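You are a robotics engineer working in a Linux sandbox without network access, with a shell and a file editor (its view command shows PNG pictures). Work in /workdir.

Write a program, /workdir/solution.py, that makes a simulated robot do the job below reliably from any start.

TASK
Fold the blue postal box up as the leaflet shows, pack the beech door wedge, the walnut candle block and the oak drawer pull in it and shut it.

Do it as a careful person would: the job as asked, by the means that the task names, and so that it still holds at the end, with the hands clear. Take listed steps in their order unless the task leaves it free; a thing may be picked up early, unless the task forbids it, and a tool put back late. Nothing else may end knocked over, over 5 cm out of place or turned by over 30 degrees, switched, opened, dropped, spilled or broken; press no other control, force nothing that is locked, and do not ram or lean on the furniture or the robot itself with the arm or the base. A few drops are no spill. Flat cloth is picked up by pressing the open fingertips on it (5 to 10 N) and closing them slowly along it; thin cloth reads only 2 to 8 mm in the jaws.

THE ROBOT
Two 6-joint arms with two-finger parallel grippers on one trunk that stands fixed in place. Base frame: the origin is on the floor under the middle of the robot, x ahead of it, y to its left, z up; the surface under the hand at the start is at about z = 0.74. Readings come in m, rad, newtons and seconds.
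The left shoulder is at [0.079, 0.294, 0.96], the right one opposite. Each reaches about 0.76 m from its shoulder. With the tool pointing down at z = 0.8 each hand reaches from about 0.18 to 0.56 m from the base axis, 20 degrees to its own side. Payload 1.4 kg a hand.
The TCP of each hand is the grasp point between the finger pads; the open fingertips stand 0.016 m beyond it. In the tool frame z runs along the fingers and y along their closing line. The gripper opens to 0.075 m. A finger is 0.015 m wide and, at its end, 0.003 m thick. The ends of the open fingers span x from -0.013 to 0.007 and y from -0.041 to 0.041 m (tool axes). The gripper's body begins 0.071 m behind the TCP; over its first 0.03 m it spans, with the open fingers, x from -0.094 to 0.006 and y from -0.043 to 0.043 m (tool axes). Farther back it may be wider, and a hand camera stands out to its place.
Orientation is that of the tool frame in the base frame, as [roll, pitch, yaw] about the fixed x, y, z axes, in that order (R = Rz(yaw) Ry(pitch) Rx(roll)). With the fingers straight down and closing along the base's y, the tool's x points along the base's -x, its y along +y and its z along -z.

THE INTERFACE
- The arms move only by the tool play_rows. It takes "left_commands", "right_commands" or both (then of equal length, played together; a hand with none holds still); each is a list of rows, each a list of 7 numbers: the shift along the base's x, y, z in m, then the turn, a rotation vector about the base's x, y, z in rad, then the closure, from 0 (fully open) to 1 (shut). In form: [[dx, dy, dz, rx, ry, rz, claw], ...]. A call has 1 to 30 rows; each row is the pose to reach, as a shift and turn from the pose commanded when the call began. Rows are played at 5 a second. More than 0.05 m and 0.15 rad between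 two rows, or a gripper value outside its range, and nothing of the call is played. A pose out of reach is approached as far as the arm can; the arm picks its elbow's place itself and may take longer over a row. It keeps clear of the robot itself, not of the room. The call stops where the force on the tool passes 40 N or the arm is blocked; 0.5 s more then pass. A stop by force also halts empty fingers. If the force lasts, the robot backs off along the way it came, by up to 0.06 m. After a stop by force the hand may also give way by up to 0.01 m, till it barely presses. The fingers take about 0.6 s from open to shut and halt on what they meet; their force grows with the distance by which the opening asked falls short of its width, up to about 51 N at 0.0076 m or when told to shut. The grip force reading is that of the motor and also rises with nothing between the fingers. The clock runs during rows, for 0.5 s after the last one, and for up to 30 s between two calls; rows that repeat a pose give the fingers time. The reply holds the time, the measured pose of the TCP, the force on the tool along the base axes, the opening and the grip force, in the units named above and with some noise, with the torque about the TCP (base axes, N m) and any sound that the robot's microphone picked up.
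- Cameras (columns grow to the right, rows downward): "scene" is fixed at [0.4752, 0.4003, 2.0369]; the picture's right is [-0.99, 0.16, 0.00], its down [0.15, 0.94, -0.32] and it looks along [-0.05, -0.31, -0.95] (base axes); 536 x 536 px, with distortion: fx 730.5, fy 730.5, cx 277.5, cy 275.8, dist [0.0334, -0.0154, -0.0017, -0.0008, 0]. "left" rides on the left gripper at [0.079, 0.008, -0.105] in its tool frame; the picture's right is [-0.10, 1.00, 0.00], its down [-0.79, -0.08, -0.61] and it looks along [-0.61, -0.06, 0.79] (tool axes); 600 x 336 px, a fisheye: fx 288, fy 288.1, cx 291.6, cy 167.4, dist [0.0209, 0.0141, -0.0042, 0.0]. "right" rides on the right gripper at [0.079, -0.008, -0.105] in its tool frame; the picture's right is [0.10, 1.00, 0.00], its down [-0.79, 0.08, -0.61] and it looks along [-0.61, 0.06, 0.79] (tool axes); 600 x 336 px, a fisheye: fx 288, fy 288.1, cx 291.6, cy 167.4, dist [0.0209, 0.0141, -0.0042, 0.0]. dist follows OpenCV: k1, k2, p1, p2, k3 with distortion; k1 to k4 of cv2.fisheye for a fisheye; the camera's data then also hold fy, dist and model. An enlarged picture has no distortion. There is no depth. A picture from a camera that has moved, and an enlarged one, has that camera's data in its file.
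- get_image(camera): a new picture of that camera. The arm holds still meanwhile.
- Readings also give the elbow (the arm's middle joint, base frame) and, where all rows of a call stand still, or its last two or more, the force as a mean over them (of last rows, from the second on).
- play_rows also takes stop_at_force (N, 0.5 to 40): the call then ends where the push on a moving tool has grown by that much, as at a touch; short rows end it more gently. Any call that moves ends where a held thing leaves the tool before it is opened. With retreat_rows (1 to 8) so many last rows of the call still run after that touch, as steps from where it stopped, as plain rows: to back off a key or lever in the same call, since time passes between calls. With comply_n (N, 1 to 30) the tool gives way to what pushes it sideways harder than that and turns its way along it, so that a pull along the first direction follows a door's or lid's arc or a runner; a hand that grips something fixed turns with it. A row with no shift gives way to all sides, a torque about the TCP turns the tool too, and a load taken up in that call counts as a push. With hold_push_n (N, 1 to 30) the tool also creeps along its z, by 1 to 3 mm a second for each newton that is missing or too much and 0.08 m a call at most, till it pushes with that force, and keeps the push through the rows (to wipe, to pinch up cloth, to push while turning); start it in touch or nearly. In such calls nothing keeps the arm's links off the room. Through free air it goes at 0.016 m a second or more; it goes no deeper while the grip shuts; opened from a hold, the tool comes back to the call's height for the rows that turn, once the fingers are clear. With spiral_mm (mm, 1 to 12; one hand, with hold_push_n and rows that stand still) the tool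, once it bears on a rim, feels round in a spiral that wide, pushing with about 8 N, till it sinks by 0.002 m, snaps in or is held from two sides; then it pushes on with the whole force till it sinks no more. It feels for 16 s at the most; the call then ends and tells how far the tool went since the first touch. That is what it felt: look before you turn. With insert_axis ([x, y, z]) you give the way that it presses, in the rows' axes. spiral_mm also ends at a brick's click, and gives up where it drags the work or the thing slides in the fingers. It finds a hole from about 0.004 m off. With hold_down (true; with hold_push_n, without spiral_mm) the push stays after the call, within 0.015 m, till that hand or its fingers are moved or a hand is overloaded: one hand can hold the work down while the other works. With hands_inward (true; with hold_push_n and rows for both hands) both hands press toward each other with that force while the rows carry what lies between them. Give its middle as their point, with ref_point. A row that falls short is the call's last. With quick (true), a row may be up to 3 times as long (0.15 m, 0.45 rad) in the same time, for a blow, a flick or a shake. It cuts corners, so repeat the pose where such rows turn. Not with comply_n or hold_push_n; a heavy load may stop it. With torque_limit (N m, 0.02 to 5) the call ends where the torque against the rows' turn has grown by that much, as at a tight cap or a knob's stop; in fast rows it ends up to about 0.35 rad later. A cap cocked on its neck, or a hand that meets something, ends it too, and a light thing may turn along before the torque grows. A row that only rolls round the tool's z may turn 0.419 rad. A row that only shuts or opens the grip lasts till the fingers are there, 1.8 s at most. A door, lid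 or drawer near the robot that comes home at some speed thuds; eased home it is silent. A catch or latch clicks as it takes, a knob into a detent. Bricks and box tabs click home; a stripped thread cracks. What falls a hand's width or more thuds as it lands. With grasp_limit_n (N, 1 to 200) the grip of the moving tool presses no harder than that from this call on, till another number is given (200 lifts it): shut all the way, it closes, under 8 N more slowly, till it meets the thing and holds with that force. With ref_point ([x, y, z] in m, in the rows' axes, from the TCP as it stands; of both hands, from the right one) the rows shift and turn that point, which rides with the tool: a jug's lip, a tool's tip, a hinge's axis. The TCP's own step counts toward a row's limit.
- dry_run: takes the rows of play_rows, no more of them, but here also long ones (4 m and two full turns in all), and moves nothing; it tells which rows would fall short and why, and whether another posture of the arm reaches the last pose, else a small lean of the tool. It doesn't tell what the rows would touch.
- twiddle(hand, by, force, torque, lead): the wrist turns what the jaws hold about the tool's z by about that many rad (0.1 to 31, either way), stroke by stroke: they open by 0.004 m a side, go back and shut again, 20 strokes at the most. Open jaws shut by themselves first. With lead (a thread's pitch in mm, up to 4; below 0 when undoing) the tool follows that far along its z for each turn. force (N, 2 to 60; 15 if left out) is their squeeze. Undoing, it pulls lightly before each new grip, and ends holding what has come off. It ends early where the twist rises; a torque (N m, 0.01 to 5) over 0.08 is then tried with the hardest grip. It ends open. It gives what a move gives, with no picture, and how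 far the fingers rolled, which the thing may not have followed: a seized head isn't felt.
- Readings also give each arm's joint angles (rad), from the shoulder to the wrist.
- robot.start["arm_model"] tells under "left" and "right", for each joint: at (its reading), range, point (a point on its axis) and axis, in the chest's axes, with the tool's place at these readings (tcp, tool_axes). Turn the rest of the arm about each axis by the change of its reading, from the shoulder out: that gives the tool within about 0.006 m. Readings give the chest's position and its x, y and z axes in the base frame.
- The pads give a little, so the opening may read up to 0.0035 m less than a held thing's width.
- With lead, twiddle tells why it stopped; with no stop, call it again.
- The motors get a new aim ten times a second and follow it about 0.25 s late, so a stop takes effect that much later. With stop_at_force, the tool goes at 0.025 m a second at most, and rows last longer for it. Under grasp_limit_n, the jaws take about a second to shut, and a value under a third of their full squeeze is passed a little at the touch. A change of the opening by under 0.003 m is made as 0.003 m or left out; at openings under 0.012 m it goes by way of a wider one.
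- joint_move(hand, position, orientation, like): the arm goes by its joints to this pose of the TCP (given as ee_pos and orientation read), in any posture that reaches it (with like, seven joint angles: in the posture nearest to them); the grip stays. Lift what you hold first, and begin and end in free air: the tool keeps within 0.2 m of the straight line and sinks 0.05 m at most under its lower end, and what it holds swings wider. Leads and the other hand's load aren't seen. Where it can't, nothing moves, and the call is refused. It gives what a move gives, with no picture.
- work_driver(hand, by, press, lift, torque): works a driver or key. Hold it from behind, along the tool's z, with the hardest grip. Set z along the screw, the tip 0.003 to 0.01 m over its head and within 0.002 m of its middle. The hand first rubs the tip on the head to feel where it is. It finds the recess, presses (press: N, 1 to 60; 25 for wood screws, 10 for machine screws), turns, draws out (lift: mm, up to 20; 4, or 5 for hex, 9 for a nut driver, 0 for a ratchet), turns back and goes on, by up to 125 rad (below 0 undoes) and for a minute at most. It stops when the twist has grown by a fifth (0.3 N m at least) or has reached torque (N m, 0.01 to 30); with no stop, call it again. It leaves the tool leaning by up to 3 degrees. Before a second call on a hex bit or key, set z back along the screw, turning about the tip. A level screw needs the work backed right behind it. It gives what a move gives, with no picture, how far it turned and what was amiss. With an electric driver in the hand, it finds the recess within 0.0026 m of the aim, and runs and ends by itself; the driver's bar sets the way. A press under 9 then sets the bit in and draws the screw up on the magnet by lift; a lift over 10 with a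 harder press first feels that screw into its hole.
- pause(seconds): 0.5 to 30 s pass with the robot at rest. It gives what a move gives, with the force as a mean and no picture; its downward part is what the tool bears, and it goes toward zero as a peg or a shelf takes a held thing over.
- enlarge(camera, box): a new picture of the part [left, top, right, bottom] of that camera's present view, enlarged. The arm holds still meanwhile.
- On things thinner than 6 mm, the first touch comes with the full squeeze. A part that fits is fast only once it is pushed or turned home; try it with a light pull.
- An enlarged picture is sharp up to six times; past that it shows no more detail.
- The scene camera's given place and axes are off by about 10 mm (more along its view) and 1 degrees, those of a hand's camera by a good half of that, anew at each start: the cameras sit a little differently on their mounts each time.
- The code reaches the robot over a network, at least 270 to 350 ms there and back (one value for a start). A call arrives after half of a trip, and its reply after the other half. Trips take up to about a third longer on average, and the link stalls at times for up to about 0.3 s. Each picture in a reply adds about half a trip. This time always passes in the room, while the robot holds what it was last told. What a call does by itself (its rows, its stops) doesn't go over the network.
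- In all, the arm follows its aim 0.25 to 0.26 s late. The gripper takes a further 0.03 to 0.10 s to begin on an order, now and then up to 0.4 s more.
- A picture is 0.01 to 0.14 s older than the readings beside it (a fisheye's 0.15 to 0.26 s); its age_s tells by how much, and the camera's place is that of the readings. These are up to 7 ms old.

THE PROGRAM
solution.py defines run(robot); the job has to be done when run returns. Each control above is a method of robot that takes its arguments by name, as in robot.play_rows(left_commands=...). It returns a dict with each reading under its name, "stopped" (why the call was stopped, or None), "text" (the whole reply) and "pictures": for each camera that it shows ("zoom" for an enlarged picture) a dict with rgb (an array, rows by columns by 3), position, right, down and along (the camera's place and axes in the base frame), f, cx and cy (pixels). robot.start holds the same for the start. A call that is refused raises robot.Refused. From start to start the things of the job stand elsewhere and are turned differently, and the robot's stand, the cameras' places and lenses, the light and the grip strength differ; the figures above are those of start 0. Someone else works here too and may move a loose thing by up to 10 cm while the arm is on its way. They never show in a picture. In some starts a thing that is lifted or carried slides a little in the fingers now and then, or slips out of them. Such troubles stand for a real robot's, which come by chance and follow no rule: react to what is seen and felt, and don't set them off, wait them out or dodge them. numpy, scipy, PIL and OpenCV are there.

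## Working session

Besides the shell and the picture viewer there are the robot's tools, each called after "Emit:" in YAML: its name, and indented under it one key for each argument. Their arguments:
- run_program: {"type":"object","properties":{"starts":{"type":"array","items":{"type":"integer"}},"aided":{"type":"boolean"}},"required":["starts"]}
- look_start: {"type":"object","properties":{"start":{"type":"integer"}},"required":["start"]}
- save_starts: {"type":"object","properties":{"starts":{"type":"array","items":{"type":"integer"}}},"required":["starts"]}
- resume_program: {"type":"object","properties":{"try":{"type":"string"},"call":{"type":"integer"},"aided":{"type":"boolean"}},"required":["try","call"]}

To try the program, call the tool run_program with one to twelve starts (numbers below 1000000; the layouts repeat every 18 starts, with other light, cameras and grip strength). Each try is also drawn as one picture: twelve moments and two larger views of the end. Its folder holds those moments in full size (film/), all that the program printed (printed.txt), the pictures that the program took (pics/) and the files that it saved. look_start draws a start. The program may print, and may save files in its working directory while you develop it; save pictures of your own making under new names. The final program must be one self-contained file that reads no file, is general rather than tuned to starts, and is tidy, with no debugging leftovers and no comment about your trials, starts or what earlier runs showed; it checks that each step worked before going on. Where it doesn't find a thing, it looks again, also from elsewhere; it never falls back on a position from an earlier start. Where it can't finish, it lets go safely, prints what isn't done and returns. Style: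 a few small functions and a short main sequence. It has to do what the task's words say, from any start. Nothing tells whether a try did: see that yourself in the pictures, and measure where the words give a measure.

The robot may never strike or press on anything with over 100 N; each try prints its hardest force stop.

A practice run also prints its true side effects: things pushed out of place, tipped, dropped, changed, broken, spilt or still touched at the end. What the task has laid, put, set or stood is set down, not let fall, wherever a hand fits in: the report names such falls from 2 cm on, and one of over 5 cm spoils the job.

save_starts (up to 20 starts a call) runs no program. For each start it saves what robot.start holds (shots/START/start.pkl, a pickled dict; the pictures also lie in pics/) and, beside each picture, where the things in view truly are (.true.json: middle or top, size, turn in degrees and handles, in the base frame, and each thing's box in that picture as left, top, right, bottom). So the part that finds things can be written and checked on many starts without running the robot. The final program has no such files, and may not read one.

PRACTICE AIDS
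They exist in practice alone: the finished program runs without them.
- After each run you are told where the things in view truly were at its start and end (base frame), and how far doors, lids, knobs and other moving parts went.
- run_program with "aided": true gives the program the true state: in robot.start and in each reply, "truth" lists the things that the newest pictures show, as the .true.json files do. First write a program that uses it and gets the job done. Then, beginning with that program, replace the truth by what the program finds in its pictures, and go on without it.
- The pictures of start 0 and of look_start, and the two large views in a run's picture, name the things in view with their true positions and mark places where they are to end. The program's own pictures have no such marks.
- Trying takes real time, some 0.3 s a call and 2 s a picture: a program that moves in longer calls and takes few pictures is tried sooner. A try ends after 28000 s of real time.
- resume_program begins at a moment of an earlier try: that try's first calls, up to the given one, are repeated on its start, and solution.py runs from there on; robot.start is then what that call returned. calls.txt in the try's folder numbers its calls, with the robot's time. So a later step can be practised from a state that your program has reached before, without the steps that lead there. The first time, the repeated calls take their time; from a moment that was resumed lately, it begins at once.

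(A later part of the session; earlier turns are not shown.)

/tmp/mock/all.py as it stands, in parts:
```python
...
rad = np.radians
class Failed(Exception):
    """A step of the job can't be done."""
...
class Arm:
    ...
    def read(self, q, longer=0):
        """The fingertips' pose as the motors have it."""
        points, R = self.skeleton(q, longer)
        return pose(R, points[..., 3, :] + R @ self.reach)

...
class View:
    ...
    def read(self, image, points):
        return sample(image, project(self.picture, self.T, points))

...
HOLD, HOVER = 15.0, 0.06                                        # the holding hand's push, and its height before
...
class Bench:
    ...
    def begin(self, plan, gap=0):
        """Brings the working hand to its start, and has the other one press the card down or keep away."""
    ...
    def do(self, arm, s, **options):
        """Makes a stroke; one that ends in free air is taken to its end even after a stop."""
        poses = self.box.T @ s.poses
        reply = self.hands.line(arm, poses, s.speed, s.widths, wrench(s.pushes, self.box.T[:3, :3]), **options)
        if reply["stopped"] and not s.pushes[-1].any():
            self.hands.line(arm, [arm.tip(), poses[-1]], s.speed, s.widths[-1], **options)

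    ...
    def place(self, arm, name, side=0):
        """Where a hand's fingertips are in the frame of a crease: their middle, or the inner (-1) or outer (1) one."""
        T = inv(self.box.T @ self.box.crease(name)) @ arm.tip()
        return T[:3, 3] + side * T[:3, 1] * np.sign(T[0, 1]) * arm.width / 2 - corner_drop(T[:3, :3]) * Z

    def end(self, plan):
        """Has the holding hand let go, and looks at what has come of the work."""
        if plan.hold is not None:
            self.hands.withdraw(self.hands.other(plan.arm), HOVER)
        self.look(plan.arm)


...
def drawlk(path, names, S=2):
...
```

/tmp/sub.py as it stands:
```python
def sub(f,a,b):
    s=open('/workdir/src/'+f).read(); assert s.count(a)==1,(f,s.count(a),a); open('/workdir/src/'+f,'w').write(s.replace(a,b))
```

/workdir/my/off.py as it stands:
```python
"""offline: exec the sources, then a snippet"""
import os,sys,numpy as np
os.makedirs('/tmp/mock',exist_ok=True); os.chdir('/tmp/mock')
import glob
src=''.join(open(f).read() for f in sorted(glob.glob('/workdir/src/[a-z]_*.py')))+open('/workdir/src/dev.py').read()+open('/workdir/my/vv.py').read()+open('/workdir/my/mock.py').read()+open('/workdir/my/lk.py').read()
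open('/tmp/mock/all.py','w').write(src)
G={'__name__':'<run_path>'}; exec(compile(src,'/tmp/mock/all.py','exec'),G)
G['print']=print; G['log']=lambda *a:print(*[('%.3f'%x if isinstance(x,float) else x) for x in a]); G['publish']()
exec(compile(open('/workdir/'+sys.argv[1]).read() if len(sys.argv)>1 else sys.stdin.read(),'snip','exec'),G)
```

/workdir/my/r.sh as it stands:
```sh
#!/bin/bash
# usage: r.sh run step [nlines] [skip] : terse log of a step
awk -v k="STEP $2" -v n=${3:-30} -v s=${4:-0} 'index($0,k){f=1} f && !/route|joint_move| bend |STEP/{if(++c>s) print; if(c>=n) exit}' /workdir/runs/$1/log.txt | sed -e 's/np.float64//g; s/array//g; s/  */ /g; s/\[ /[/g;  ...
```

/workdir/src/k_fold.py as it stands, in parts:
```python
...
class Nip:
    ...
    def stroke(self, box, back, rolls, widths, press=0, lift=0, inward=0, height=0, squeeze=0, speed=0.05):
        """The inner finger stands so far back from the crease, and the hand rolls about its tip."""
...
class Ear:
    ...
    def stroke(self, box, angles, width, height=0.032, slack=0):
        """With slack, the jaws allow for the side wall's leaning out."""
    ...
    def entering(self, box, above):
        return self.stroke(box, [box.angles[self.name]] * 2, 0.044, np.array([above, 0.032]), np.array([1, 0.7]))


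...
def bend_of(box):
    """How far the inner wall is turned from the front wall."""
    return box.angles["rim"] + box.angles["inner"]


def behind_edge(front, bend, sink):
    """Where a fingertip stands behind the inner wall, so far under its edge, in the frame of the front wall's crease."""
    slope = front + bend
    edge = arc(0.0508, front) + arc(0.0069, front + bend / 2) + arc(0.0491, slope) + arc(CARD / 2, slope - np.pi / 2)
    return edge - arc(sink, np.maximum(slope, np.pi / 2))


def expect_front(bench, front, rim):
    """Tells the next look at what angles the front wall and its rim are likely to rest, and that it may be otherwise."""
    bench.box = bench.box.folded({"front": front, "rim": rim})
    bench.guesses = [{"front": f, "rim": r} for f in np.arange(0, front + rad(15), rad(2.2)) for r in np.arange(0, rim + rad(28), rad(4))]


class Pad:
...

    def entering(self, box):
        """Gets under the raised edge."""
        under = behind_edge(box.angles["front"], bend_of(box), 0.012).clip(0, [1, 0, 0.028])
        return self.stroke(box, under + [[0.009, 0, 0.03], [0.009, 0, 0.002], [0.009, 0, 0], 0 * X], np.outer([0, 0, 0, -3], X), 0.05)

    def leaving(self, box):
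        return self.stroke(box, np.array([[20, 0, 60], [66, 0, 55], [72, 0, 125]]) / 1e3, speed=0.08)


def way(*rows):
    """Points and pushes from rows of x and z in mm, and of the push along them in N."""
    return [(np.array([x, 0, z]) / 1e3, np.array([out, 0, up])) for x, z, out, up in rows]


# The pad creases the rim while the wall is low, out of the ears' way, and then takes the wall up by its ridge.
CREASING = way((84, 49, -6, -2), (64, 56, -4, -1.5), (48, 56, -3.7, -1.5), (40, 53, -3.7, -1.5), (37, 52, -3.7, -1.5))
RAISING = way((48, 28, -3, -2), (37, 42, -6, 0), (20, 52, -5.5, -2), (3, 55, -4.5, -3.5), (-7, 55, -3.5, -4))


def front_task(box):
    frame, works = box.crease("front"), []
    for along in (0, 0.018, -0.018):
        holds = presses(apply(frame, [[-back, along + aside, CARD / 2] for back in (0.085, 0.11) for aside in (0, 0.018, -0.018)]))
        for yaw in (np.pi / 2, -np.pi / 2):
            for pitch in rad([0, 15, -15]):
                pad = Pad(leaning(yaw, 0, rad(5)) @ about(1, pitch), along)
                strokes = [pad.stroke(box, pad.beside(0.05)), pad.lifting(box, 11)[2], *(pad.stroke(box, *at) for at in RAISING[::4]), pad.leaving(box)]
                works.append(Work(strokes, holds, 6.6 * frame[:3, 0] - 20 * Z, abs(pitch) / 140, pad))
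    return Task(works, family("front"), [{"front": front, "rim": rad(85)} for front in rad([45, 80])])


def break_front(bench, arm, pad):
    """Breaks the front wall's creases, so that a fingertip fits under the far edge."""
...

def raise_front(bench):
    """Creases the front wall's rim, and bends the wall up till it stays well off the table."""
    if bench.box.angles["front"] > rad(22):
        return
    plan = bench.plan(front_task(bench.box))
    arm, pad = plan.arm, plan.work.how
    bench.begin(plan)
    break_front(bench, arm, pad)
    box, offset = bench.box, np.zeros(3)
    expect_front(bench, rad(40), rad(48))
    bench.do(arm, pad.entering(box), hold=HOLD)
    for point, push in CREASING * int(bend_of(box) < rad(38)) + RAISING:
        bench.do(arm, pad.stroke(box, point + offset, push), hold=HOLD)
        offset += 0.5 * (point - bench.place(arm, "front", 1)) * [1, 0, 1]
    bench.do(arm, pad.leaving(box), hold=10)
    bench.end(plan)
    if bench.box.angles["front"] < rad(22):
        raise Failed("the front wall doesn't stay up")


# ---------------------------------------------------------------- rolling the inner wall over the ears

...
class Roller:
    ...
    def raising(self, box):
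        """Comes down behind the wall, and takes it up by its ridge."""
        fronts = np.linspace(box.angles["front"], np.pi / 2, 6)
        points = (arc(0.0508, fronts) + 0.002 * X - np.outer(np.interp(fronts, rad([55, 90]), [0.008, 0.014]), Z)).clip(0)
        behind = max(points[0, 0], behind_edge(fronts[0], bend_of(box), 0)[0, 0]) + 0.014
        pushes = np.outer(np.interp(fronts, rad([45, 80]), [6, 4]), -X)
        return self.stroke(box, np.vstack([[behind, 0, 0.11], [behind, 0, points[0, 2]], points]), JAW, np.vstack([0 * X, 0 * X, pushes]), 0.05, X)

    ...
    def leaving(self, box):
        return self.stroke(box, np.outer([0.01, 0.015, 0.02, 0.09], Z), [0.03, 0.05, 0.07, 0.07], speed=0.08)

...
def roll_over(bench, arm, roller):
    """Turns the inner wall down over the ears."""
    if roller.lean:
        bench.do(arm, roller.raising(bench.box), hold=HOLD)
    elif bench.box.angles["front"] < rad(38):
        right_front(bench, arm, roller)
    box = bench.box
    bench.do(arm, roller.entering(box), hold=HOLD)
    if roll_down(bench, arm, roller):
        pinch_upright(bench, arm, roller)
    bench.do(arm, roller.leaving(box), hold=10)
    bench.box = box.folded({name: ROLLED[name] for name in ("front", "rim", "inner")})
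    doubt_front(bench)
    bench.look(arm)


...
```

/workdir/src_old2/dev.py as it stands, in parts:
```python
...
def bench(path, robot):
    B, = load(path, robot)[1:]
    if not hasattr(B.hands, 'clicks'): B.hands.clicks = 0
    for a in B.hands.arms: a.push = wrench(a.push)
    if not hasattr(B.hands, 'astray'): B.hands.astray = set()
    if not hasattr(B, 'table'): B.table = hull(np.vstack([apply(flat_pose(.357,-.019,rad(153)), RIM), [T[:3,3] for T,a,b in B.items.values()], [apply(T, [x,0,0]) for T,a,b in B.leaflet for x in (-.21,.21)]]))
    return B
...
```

```bash
cd /workdir; PYTHONPATH=my python3 - <<'E'
from sub import sub
s=open('src/k_fold.py').read()
a=s.index('    def entering(self, box):\n        """Gets under')
b=s.index('def front_task')
s=s[:a]+'''    def entering(self, box):
        """Gets under the raised edge."""
        under = behind_edge(box.angles["front"], bend_of(box), 0.012).clip(0)
        return self.stroke(box, under + [[0.009, 0, 0.03], [0.009, 0, 0.002], [0.009, 0, 0], 0 * X], np.outer([0, 0, 0, -3], X), 0.05)


def way(*rows):
    """Points and pushes from rows of x and z in mm, and of the push along them in N."""
    rows = np.insert(np.reshape(rows, (-1, 2, 2)), 1, 0, axis=2)
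    return rows[:, 0] / 1e3, rows[:, 1]


# The pad creases the rim while the wall is low, out of the ears' way, and then takes the wall up by its ridge.
CREASING = way((84, 49, -6, -2), (64, 56, -4, -1.5), (50, 56, -3.7, -1.5), (43, 54, -3.7, -1.5), (40, 53, -3.7, -1.5))
UNDER_RIDGE = way((94, 46, 0, 0), (94, 4, 0, 0), (88, 0, 0, -1), (60, -1, -3, -2), (52, -1, -6, -1.5))
RAISING = way((50, 8, -6, 1.5), (43, 19, -6, 1), (32, 29, -6, 0), (18, 36, -5, 0), (18, 36, -5, 0))
LEAVING = way((66, 30, 0, 0), (74, 125, 0, 0))


'''+s[b:]
open('src/k_fold.py','w').write(s)
sub('k_fold.py','*(pad.stroke(box, *at) for at in RAISING[::4]), pad.leaving(box)]','pad.stroke(box, *RAISING), pad.stroke(box, *LEAVING)]')
sub('k_fold.py','[{"front": front, "rim": rad(85)} for front in rad([45, 80])])','[{"front": front, "rim": rad(50)} for front in rad([45, 75])])')
s=open('src/k_fold.py').read()
a=s.index('def raise_front')
b=s.index('# ---------------------------------------------------------------- rolling the inner')
s=s[:a]+'''def crease_rim(bench, arm, pad):
    offset = np.zeros(3)
    bench.do(arm, pad.entering(bench.box), hold=HOLD)
    for point, push in zip(*CREASING):
        bench.do(arm, pad.stroke(bench.box, point + offset, push), hold=HOLD)
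        offset += 0.6 * (point - bench.place(arm, "front", 1)) * [1, 0, 1]


def raise_front(bench):
    """Creases the front wall's rim, and bends the wall up till it stays well off the table."""
    if bench.box.angles["front"] > rad(20):
        return
    plan = bench.plan(front_task(bench.box))
    arm, pad = plan.arm, plan.work.how
    bench.begin(plan)
    break_front(bench, arm, pad)
    if bend_of(bench.box) < rad(36):
        crease_rim(bench, arm, pad)
    expect_front(bench, rad(32), rad(48))
    for part in (UNDER_RIDGE, RAISING, LEAVING):
        bench.do(arm, pad.stroke(bench.box, *part), hold=20)
    bench.end(plan)
    if bench.box.angles["front"] < rad(20):
        raise Failed("the front wall doesn't stay up")


'''+s[b:]
open('src/k_fold.py','w').write(s)
sub('k_fold.py','np.interp(fronts, rad([55, 90]), [0.008, 0.014])','np.interp(fronts, rad([30, 60]), [0.018, 0.013])')
sub('k_fold.py','bench.box.angles["front"] < rad(38):','bench.box.angles["front"] < rad(44):')
E
./b.sh 'auto(robot, last=4)' my/one.py; cat my/one.py
```

```text
def attempt(bench, step, tries=1):
    try: step(bench); return True
    except Failed as e: log('PRINT', e); return False
```

Emit:
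resume_program:
  try: "070_start20"
  call: 214
  aided: true

```text
start 20: the program ran to its end; ended at 587 s after 32 calls; force stops 0; side effects: post box back is still touched; picture: runs/074_start20/film.png
truly, at the start (base frame, m): blue postal box middle [0.459, -0.03, 0.741], turned 140.0 degrees; beech door wedge middle [0.726, -0.023, 0.754], turned -10.0 degrees; blue postal box inside top [0.458, -0.031, 0.743], turned 140.0 degrees; walnut candle block middle [0.742, 0.121, 0.754], turned -53.0 degrees; oak drawer pull middle [0.644, 0.191, 0.754], turned -111.0 degrees; blue postal box right back ear middle [0.304, -0.038, 0.741], turned to 0.0 degrees (shut 90.0, open 0.0); blue postal box right lid wing middle [0.244, -0.126, 0.741], turned to 0.0 degrees (shut 90.0, open 0.0); blue postal box back wall middle [0.389, -0.111, 0.741], turned to -0.0 degrees (shut 90.0, open 0.0); blue postal box lid middle [0.323, -0.189, 0.741], turned to 0.0 degrees (shut 90.0, open 0.0); blue postal box right front ear middle [0.443, 0.125, 0.741], turned to -0.0 degrees (shut 90.0, open 0.0); blue postal box right side middle [0.373, 0.043, 0.741], turned to 0.0 degrees (shut 90.0, open 0.0); blue postal box lid flap middle [0.26, -0.263, 0.741], turned to 0.0 degrees (shut 90.0, open 0.0); blue postal box left lid wing middle [0.398, -0.257, 0.741], turned to 0.0 degrees (shut 90.0, open 0.0); blue postal box left back ear middle [0.475, -0.183, 0.741], turned to 0.0 degrees (shut 90.0, open 0.0); blue postal box front wall middle [0.528, 0.052, 0.741], turned to -0.0 degrees (shut 90.0, open 0.0); blue postal box wall top middle [0.547, 0.074, 0.741], turned to -0.0 degrees (shut 90.0, open 0.0)
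truly, at the end (base frame, m): blue postal box middle [0.394, -0.036, 0.741], turned -173.0 degrees; beech door wedge middle [0.726, -0.023, 0.754], turned -10.0 degrees; blue postal box inside top [0.395, -0.038, 0.743], turned -173.0 degrees; walnut candle block middle [0.742, 0.121, 0.754], turned -53.0 degrees; oak drawer pull middle [0.644, 0.191, 0.754], turned -111.0 degrees; blue postal box back wall middle [0.408, -0.143, 0.741], turned to -0.0 degrees (shut 90.0, open 0.0); blue postal box inner wall middle [0.38, 0.08, 0.81], turned to 1.4 degrees (shut 90.0, open 0.0); blue postal box right back ear middle [0.342, -0.121, 0.771], turned to 90.3 degrees (shut 90.0, open 0.0); blue postal box left back ear middle [0.468, -0.109, 0.772], turned to 84.0 degrees (shut 90.0, open 0.0); blue postal box lid middle [0.42, -0.244, 0.742], turned to 0.1 degrees (shut 90.0, open 0.0); blue postal box wall top middle [0.38, 0.08, 0.782], turned to 41.1 degrees (shut 90.0, open 0.0); blue postal box front wall middle [0.382, 0.062, 0.76], turned to 46.5 degrees (shut 90.0, open 0.0); blue postal box right front ear middle [0.324, 0.033, 0.771], turned to 91.8 degrees (shut 90.0, open 0.0); blue postal box left front ear middle [0.447, 0.049, 0.772], turned to 91.4 degrees (shut 90.0, open 0.0); blue postal box right lid wing middle [0.32, -0.26, 0.742], turned to 0.1 degrees (shut 90.0, open 0.0); blue postal box left lid wing middle [0.522, -0.234, 0.742], turned to 0.3 degrees (shut 90.0, open 0.0)
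truly, parts that move: blue postal box right back ear turns from 90 (shut) to 0 (open) degrees: 0 at the start, 0 to 90.3 on the way, 90.3 at the end; blue postal box right lid wing turns from 90 (shut) to 0 (open) degrees: 0 at the start, 0 to 0.1 on the way, 0.1 at the end; blue postal box back wall turns from 90 (shut) to 0 (open) degrees: -0 at the start, -0 to 2.7 on the way, -0 at the end; blue postal box lid turns from 90 (shut) to 0 (open) degrees: 0 at the start, -0.1 to 0.1 on the way, 0.1 at the end; blue postal box right front ear turns from 90 (shut) to 0 (open) degrees: -0 at the start, -0 to 91.8 on the way, 91.8 at the end; blue postal box right side turns from 90 (shut) to 0 (open) degrees: 0 at the start, 0 to 81.4 on the way, 81.4 at the end; blue postal box lid flap turns from 90 (shut) to 0 (open) degrees: 0 at the start, 0 to 0 on the way, 0 at the end; blue postal box left lid wing turns from 90 (shut) to 0 (open) degrees: 0 at the start, 0 to 0.3 on the way, 0.3 at the end
```

```bash
cd /workdir; my/r.sh 074_start20 3 62 7 130
```

```text
[225] look 0.69 0.6s moved 1 err -2.3 0.2 -0.0 | 
[226] at [1 -163 7] off [1 4 0] F [4 -7 3] w40 front=2
[227] at [2 -139 53] off [2 7 -1] F [1 -5 -3] w40 front=16 rim=29 inner=11
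[228] at [2 -130 60] off [2 0 -2] F [6 -10 1] w40 front=18 rim=38 inner=13
[229] at [2 -112 61] off [2 1 -1] F [5 -8 2] w40 front=16 rim=59
[230] at [1 -105 60] off [1 0 0] F [6 -9 3] w40 front=14 rim=70
[231] at [2 -100 58] off [2 2 0] F [5 -8 2] w40 rim=80 inner=12
[232] at [2 -113 5] off [2 1 1] F [5 -11 5] w38 front=0 rim=78 inner=7
[233] at [3 -92 43] off [3 -13 2] F [6 -13 4] w38 front=49 rim=46 inner=2
[234] at [0 -135 129] off [0 1 -1] F [2 1 -3] w41 front=22 rim=41 inner=1
[237] look 0.69 1.9s moved 2 err -0.6 -0.3 -0.2 | 
[237] CHECKPOINT 3 call 237 real 85 front=22 rim=41 inner=1 side+=81 bE+=90 fE+=90 side-=79 bE-=84 fE-=91 box=(394, -36, -173)
[237] plan ['front'] 0.019 left p[0. -132. 112.] cam -0 lean 0 to -180
[240] look 0.51 0.1s moved 1 err -0.6 0.5 -0.2 | 
[242] at [-1 -43 41] off [-1 3 2] F [8 -12 1] w75 front=88 inner=2 back=3 fE+=91 fE-=92 box=(394, -36, -173.0, 3)
[244] at [2 -93 117] off [2 3 1] F [0 1 -3] w75 front=46 inner=1 back=0 fE+=92 fE-=91 box=(394, -36, -173)
[246] LOOK 0.51 2.5s moved 2 err -1.0 -1.2 -0.1 front:-20 rim:+30 | 
[246] PRINT the front wall doesn't stay up
[246] FAILED rolling the inner wall in
```

```bash
cd /workdir; grep -n "def drawlk" -A14 my/*.py | cut -d- -f3- | cut -c1-200; sed -n '/^def edge_match/,/^def track/p' src/e_see.py; python3 my/off.py <<'E'
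p='runs/074_start20/look_0246.pkl'
drawlk(p,['front','rim','inner'],1)
E
```

```text
my/lk.py:4:def drawlk(path, names, S=2):
    views, box, guesses, T, seen, got, share = lk(path); ims=[]
    for v in views:
        im=cv2.resize(v.picture['rgb'],None,fx=S,fy=S,interpolation=cv2.INTER_CUBIC)
        for b,c in ((T,(0,255,0)),(got,(255,0,0))):
            if b is None: continue
            for n in names:
                k=NAMES.index(n); dots(im,project(v.picture,v.T,apply(b.frames()[k],EDGES[OWNERS==k,:3])),c,S,1)
        ims.append(im)
    h=max(i.shape[0] for i in ims)
    return np.hstack([np.pad(i,((0,h-i.shape[0]),(0,0),(0,0))) for i in ims])
def drawit(path,fit=None,S=1.5,h=100):
    views,name,middle,span,taken,T,r=_U(open('/workdir/runs/'+path,'rb')).load(); ims=[]
    P=r[0] if fit is None else fit([View(*v) for v in views],name,middle,span)
    for v in views:
def edge_match(views, box, names):
    """How many points of these panels' edges the views bear out, less some for those they speak against."""
    total, picked = 0, np.isin(OWNERS, [NAMES.index(name) for name in names])
    edges = apply(box.frames()[OWNERS[picked]], EDGES[picked, None, :3])
    for view in views:
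        total -= 0.5 * np.nansum(view.read(view.bare, edges))
        points, across, _ = outline(view, box, names)
        inner, outer = (view.read(view.card, points + side * across) for side in (-4, 3))
        off = blue_ends(view, points, across, 3)
        total += np.where(np.isnan(off), -0.4 * ((inner < -0.5) | (outer > 0.5)), 1 - (off / 4) ** 2).sum()
    return total


def track(views, box, guesses, locked):Traceback (most recent call last):
  File "/workdir/my/off.py", line 9, in <module>
    exec(compile(open('/workdir/'+sys.argv[1]).read() if len(sys.argv)>1 else sys.stdin.read(),'snip','exec'),G)
    ~~~~^^^^^^^^^^^^^^^^^^^^^^^^^^^^^^^^^^^^^^^^^^^^^^^^^^^^^^^^^^^^^^^^^^^^^^^^^^^^^^^^^^^^^^^^^^^^^^^^^^^^^^^^
  File "snip", line 2, in <module>
  File "/tmp/mock/all.py", line 2593, in drawlk
    views, box, guesses, T, seen, got, share = lk(path); ims=[]
                                               ~~^^^^^^
  File "/tmp/mock/all.py", line 2590, in lk
    views, box, guesses, T, seen, got, share = _U(open('/workdir/runs/'+path,'rb')).load()
                                                  ~~~~^^^^^^^^^^^^^^^^^^^^^^^^^^^^
FileNotFoundError: [Errno 2] No such file or directory: '/workdir/runs/runs/074_start20/look_0246.pkl'
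```

View /workdir/my/a.png

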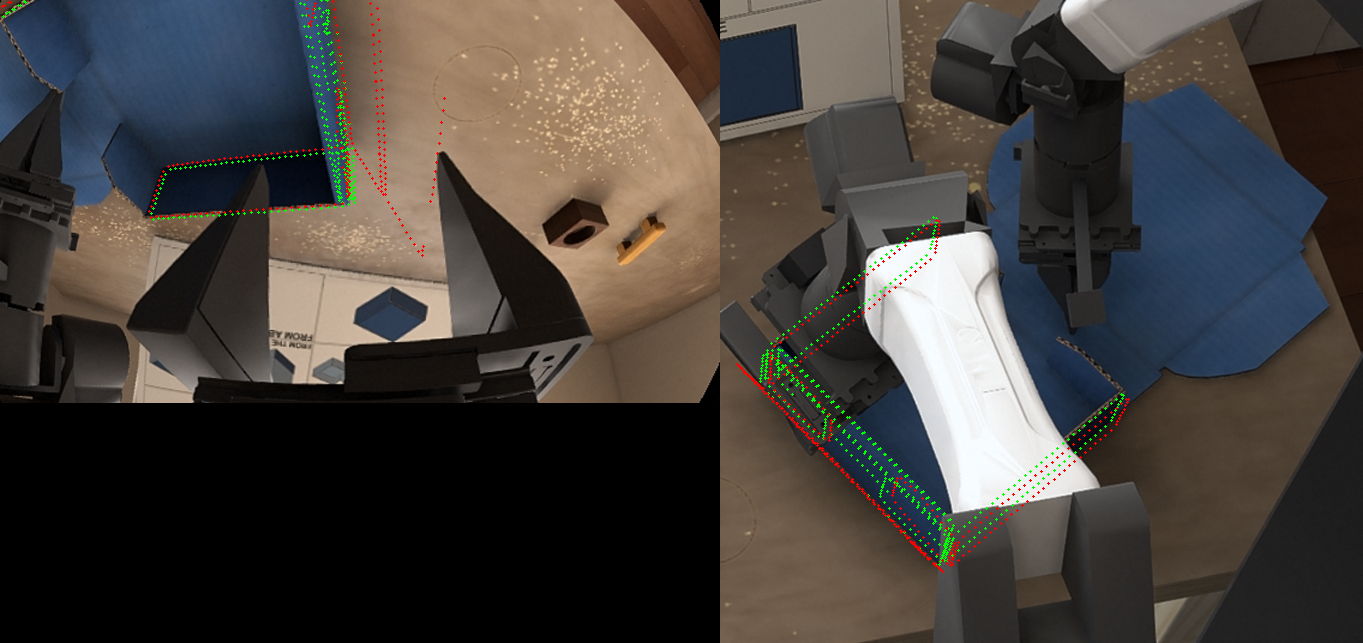

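```bash
cd /workdir; wc -l src/*.py; cat b.sh; ls runs | tail -5
```

```text
   105 src/a_base.py
   149 src/b_arm.py
    61 src/c_cam.py
   112 src/d_box.py
   159 src/dev.py
   318 src/e_see.py
   161 src/f_move.py
    62 src/g_shape.py
   176 src/h_plan.py
   218 src/i_bench.py
   119 src/j_setup.py
   432 src/k_fold.py
   217 src/l_pack.py
   183 src/m_lid.py
    39 src/n_main.py
  2511 total
#!/bin/bash
# usage: b.sh 'python statement(s) for main(robot)' [extra file]
cd /workdir; cat src/[a-z]_*.py src/dev.py $2 > solution.py; printf 'def main(robot):\n    %s\n' "$1" >> solution.py
python3 -c "
import runpy; runpy.run_path('solution.py')" && python3 -m pyflakes solution.py 2>/dev/null | grep -v "redefinition\|imported but" | head
070_start40
071_start20
072_start20
073_start20
074_start20
```

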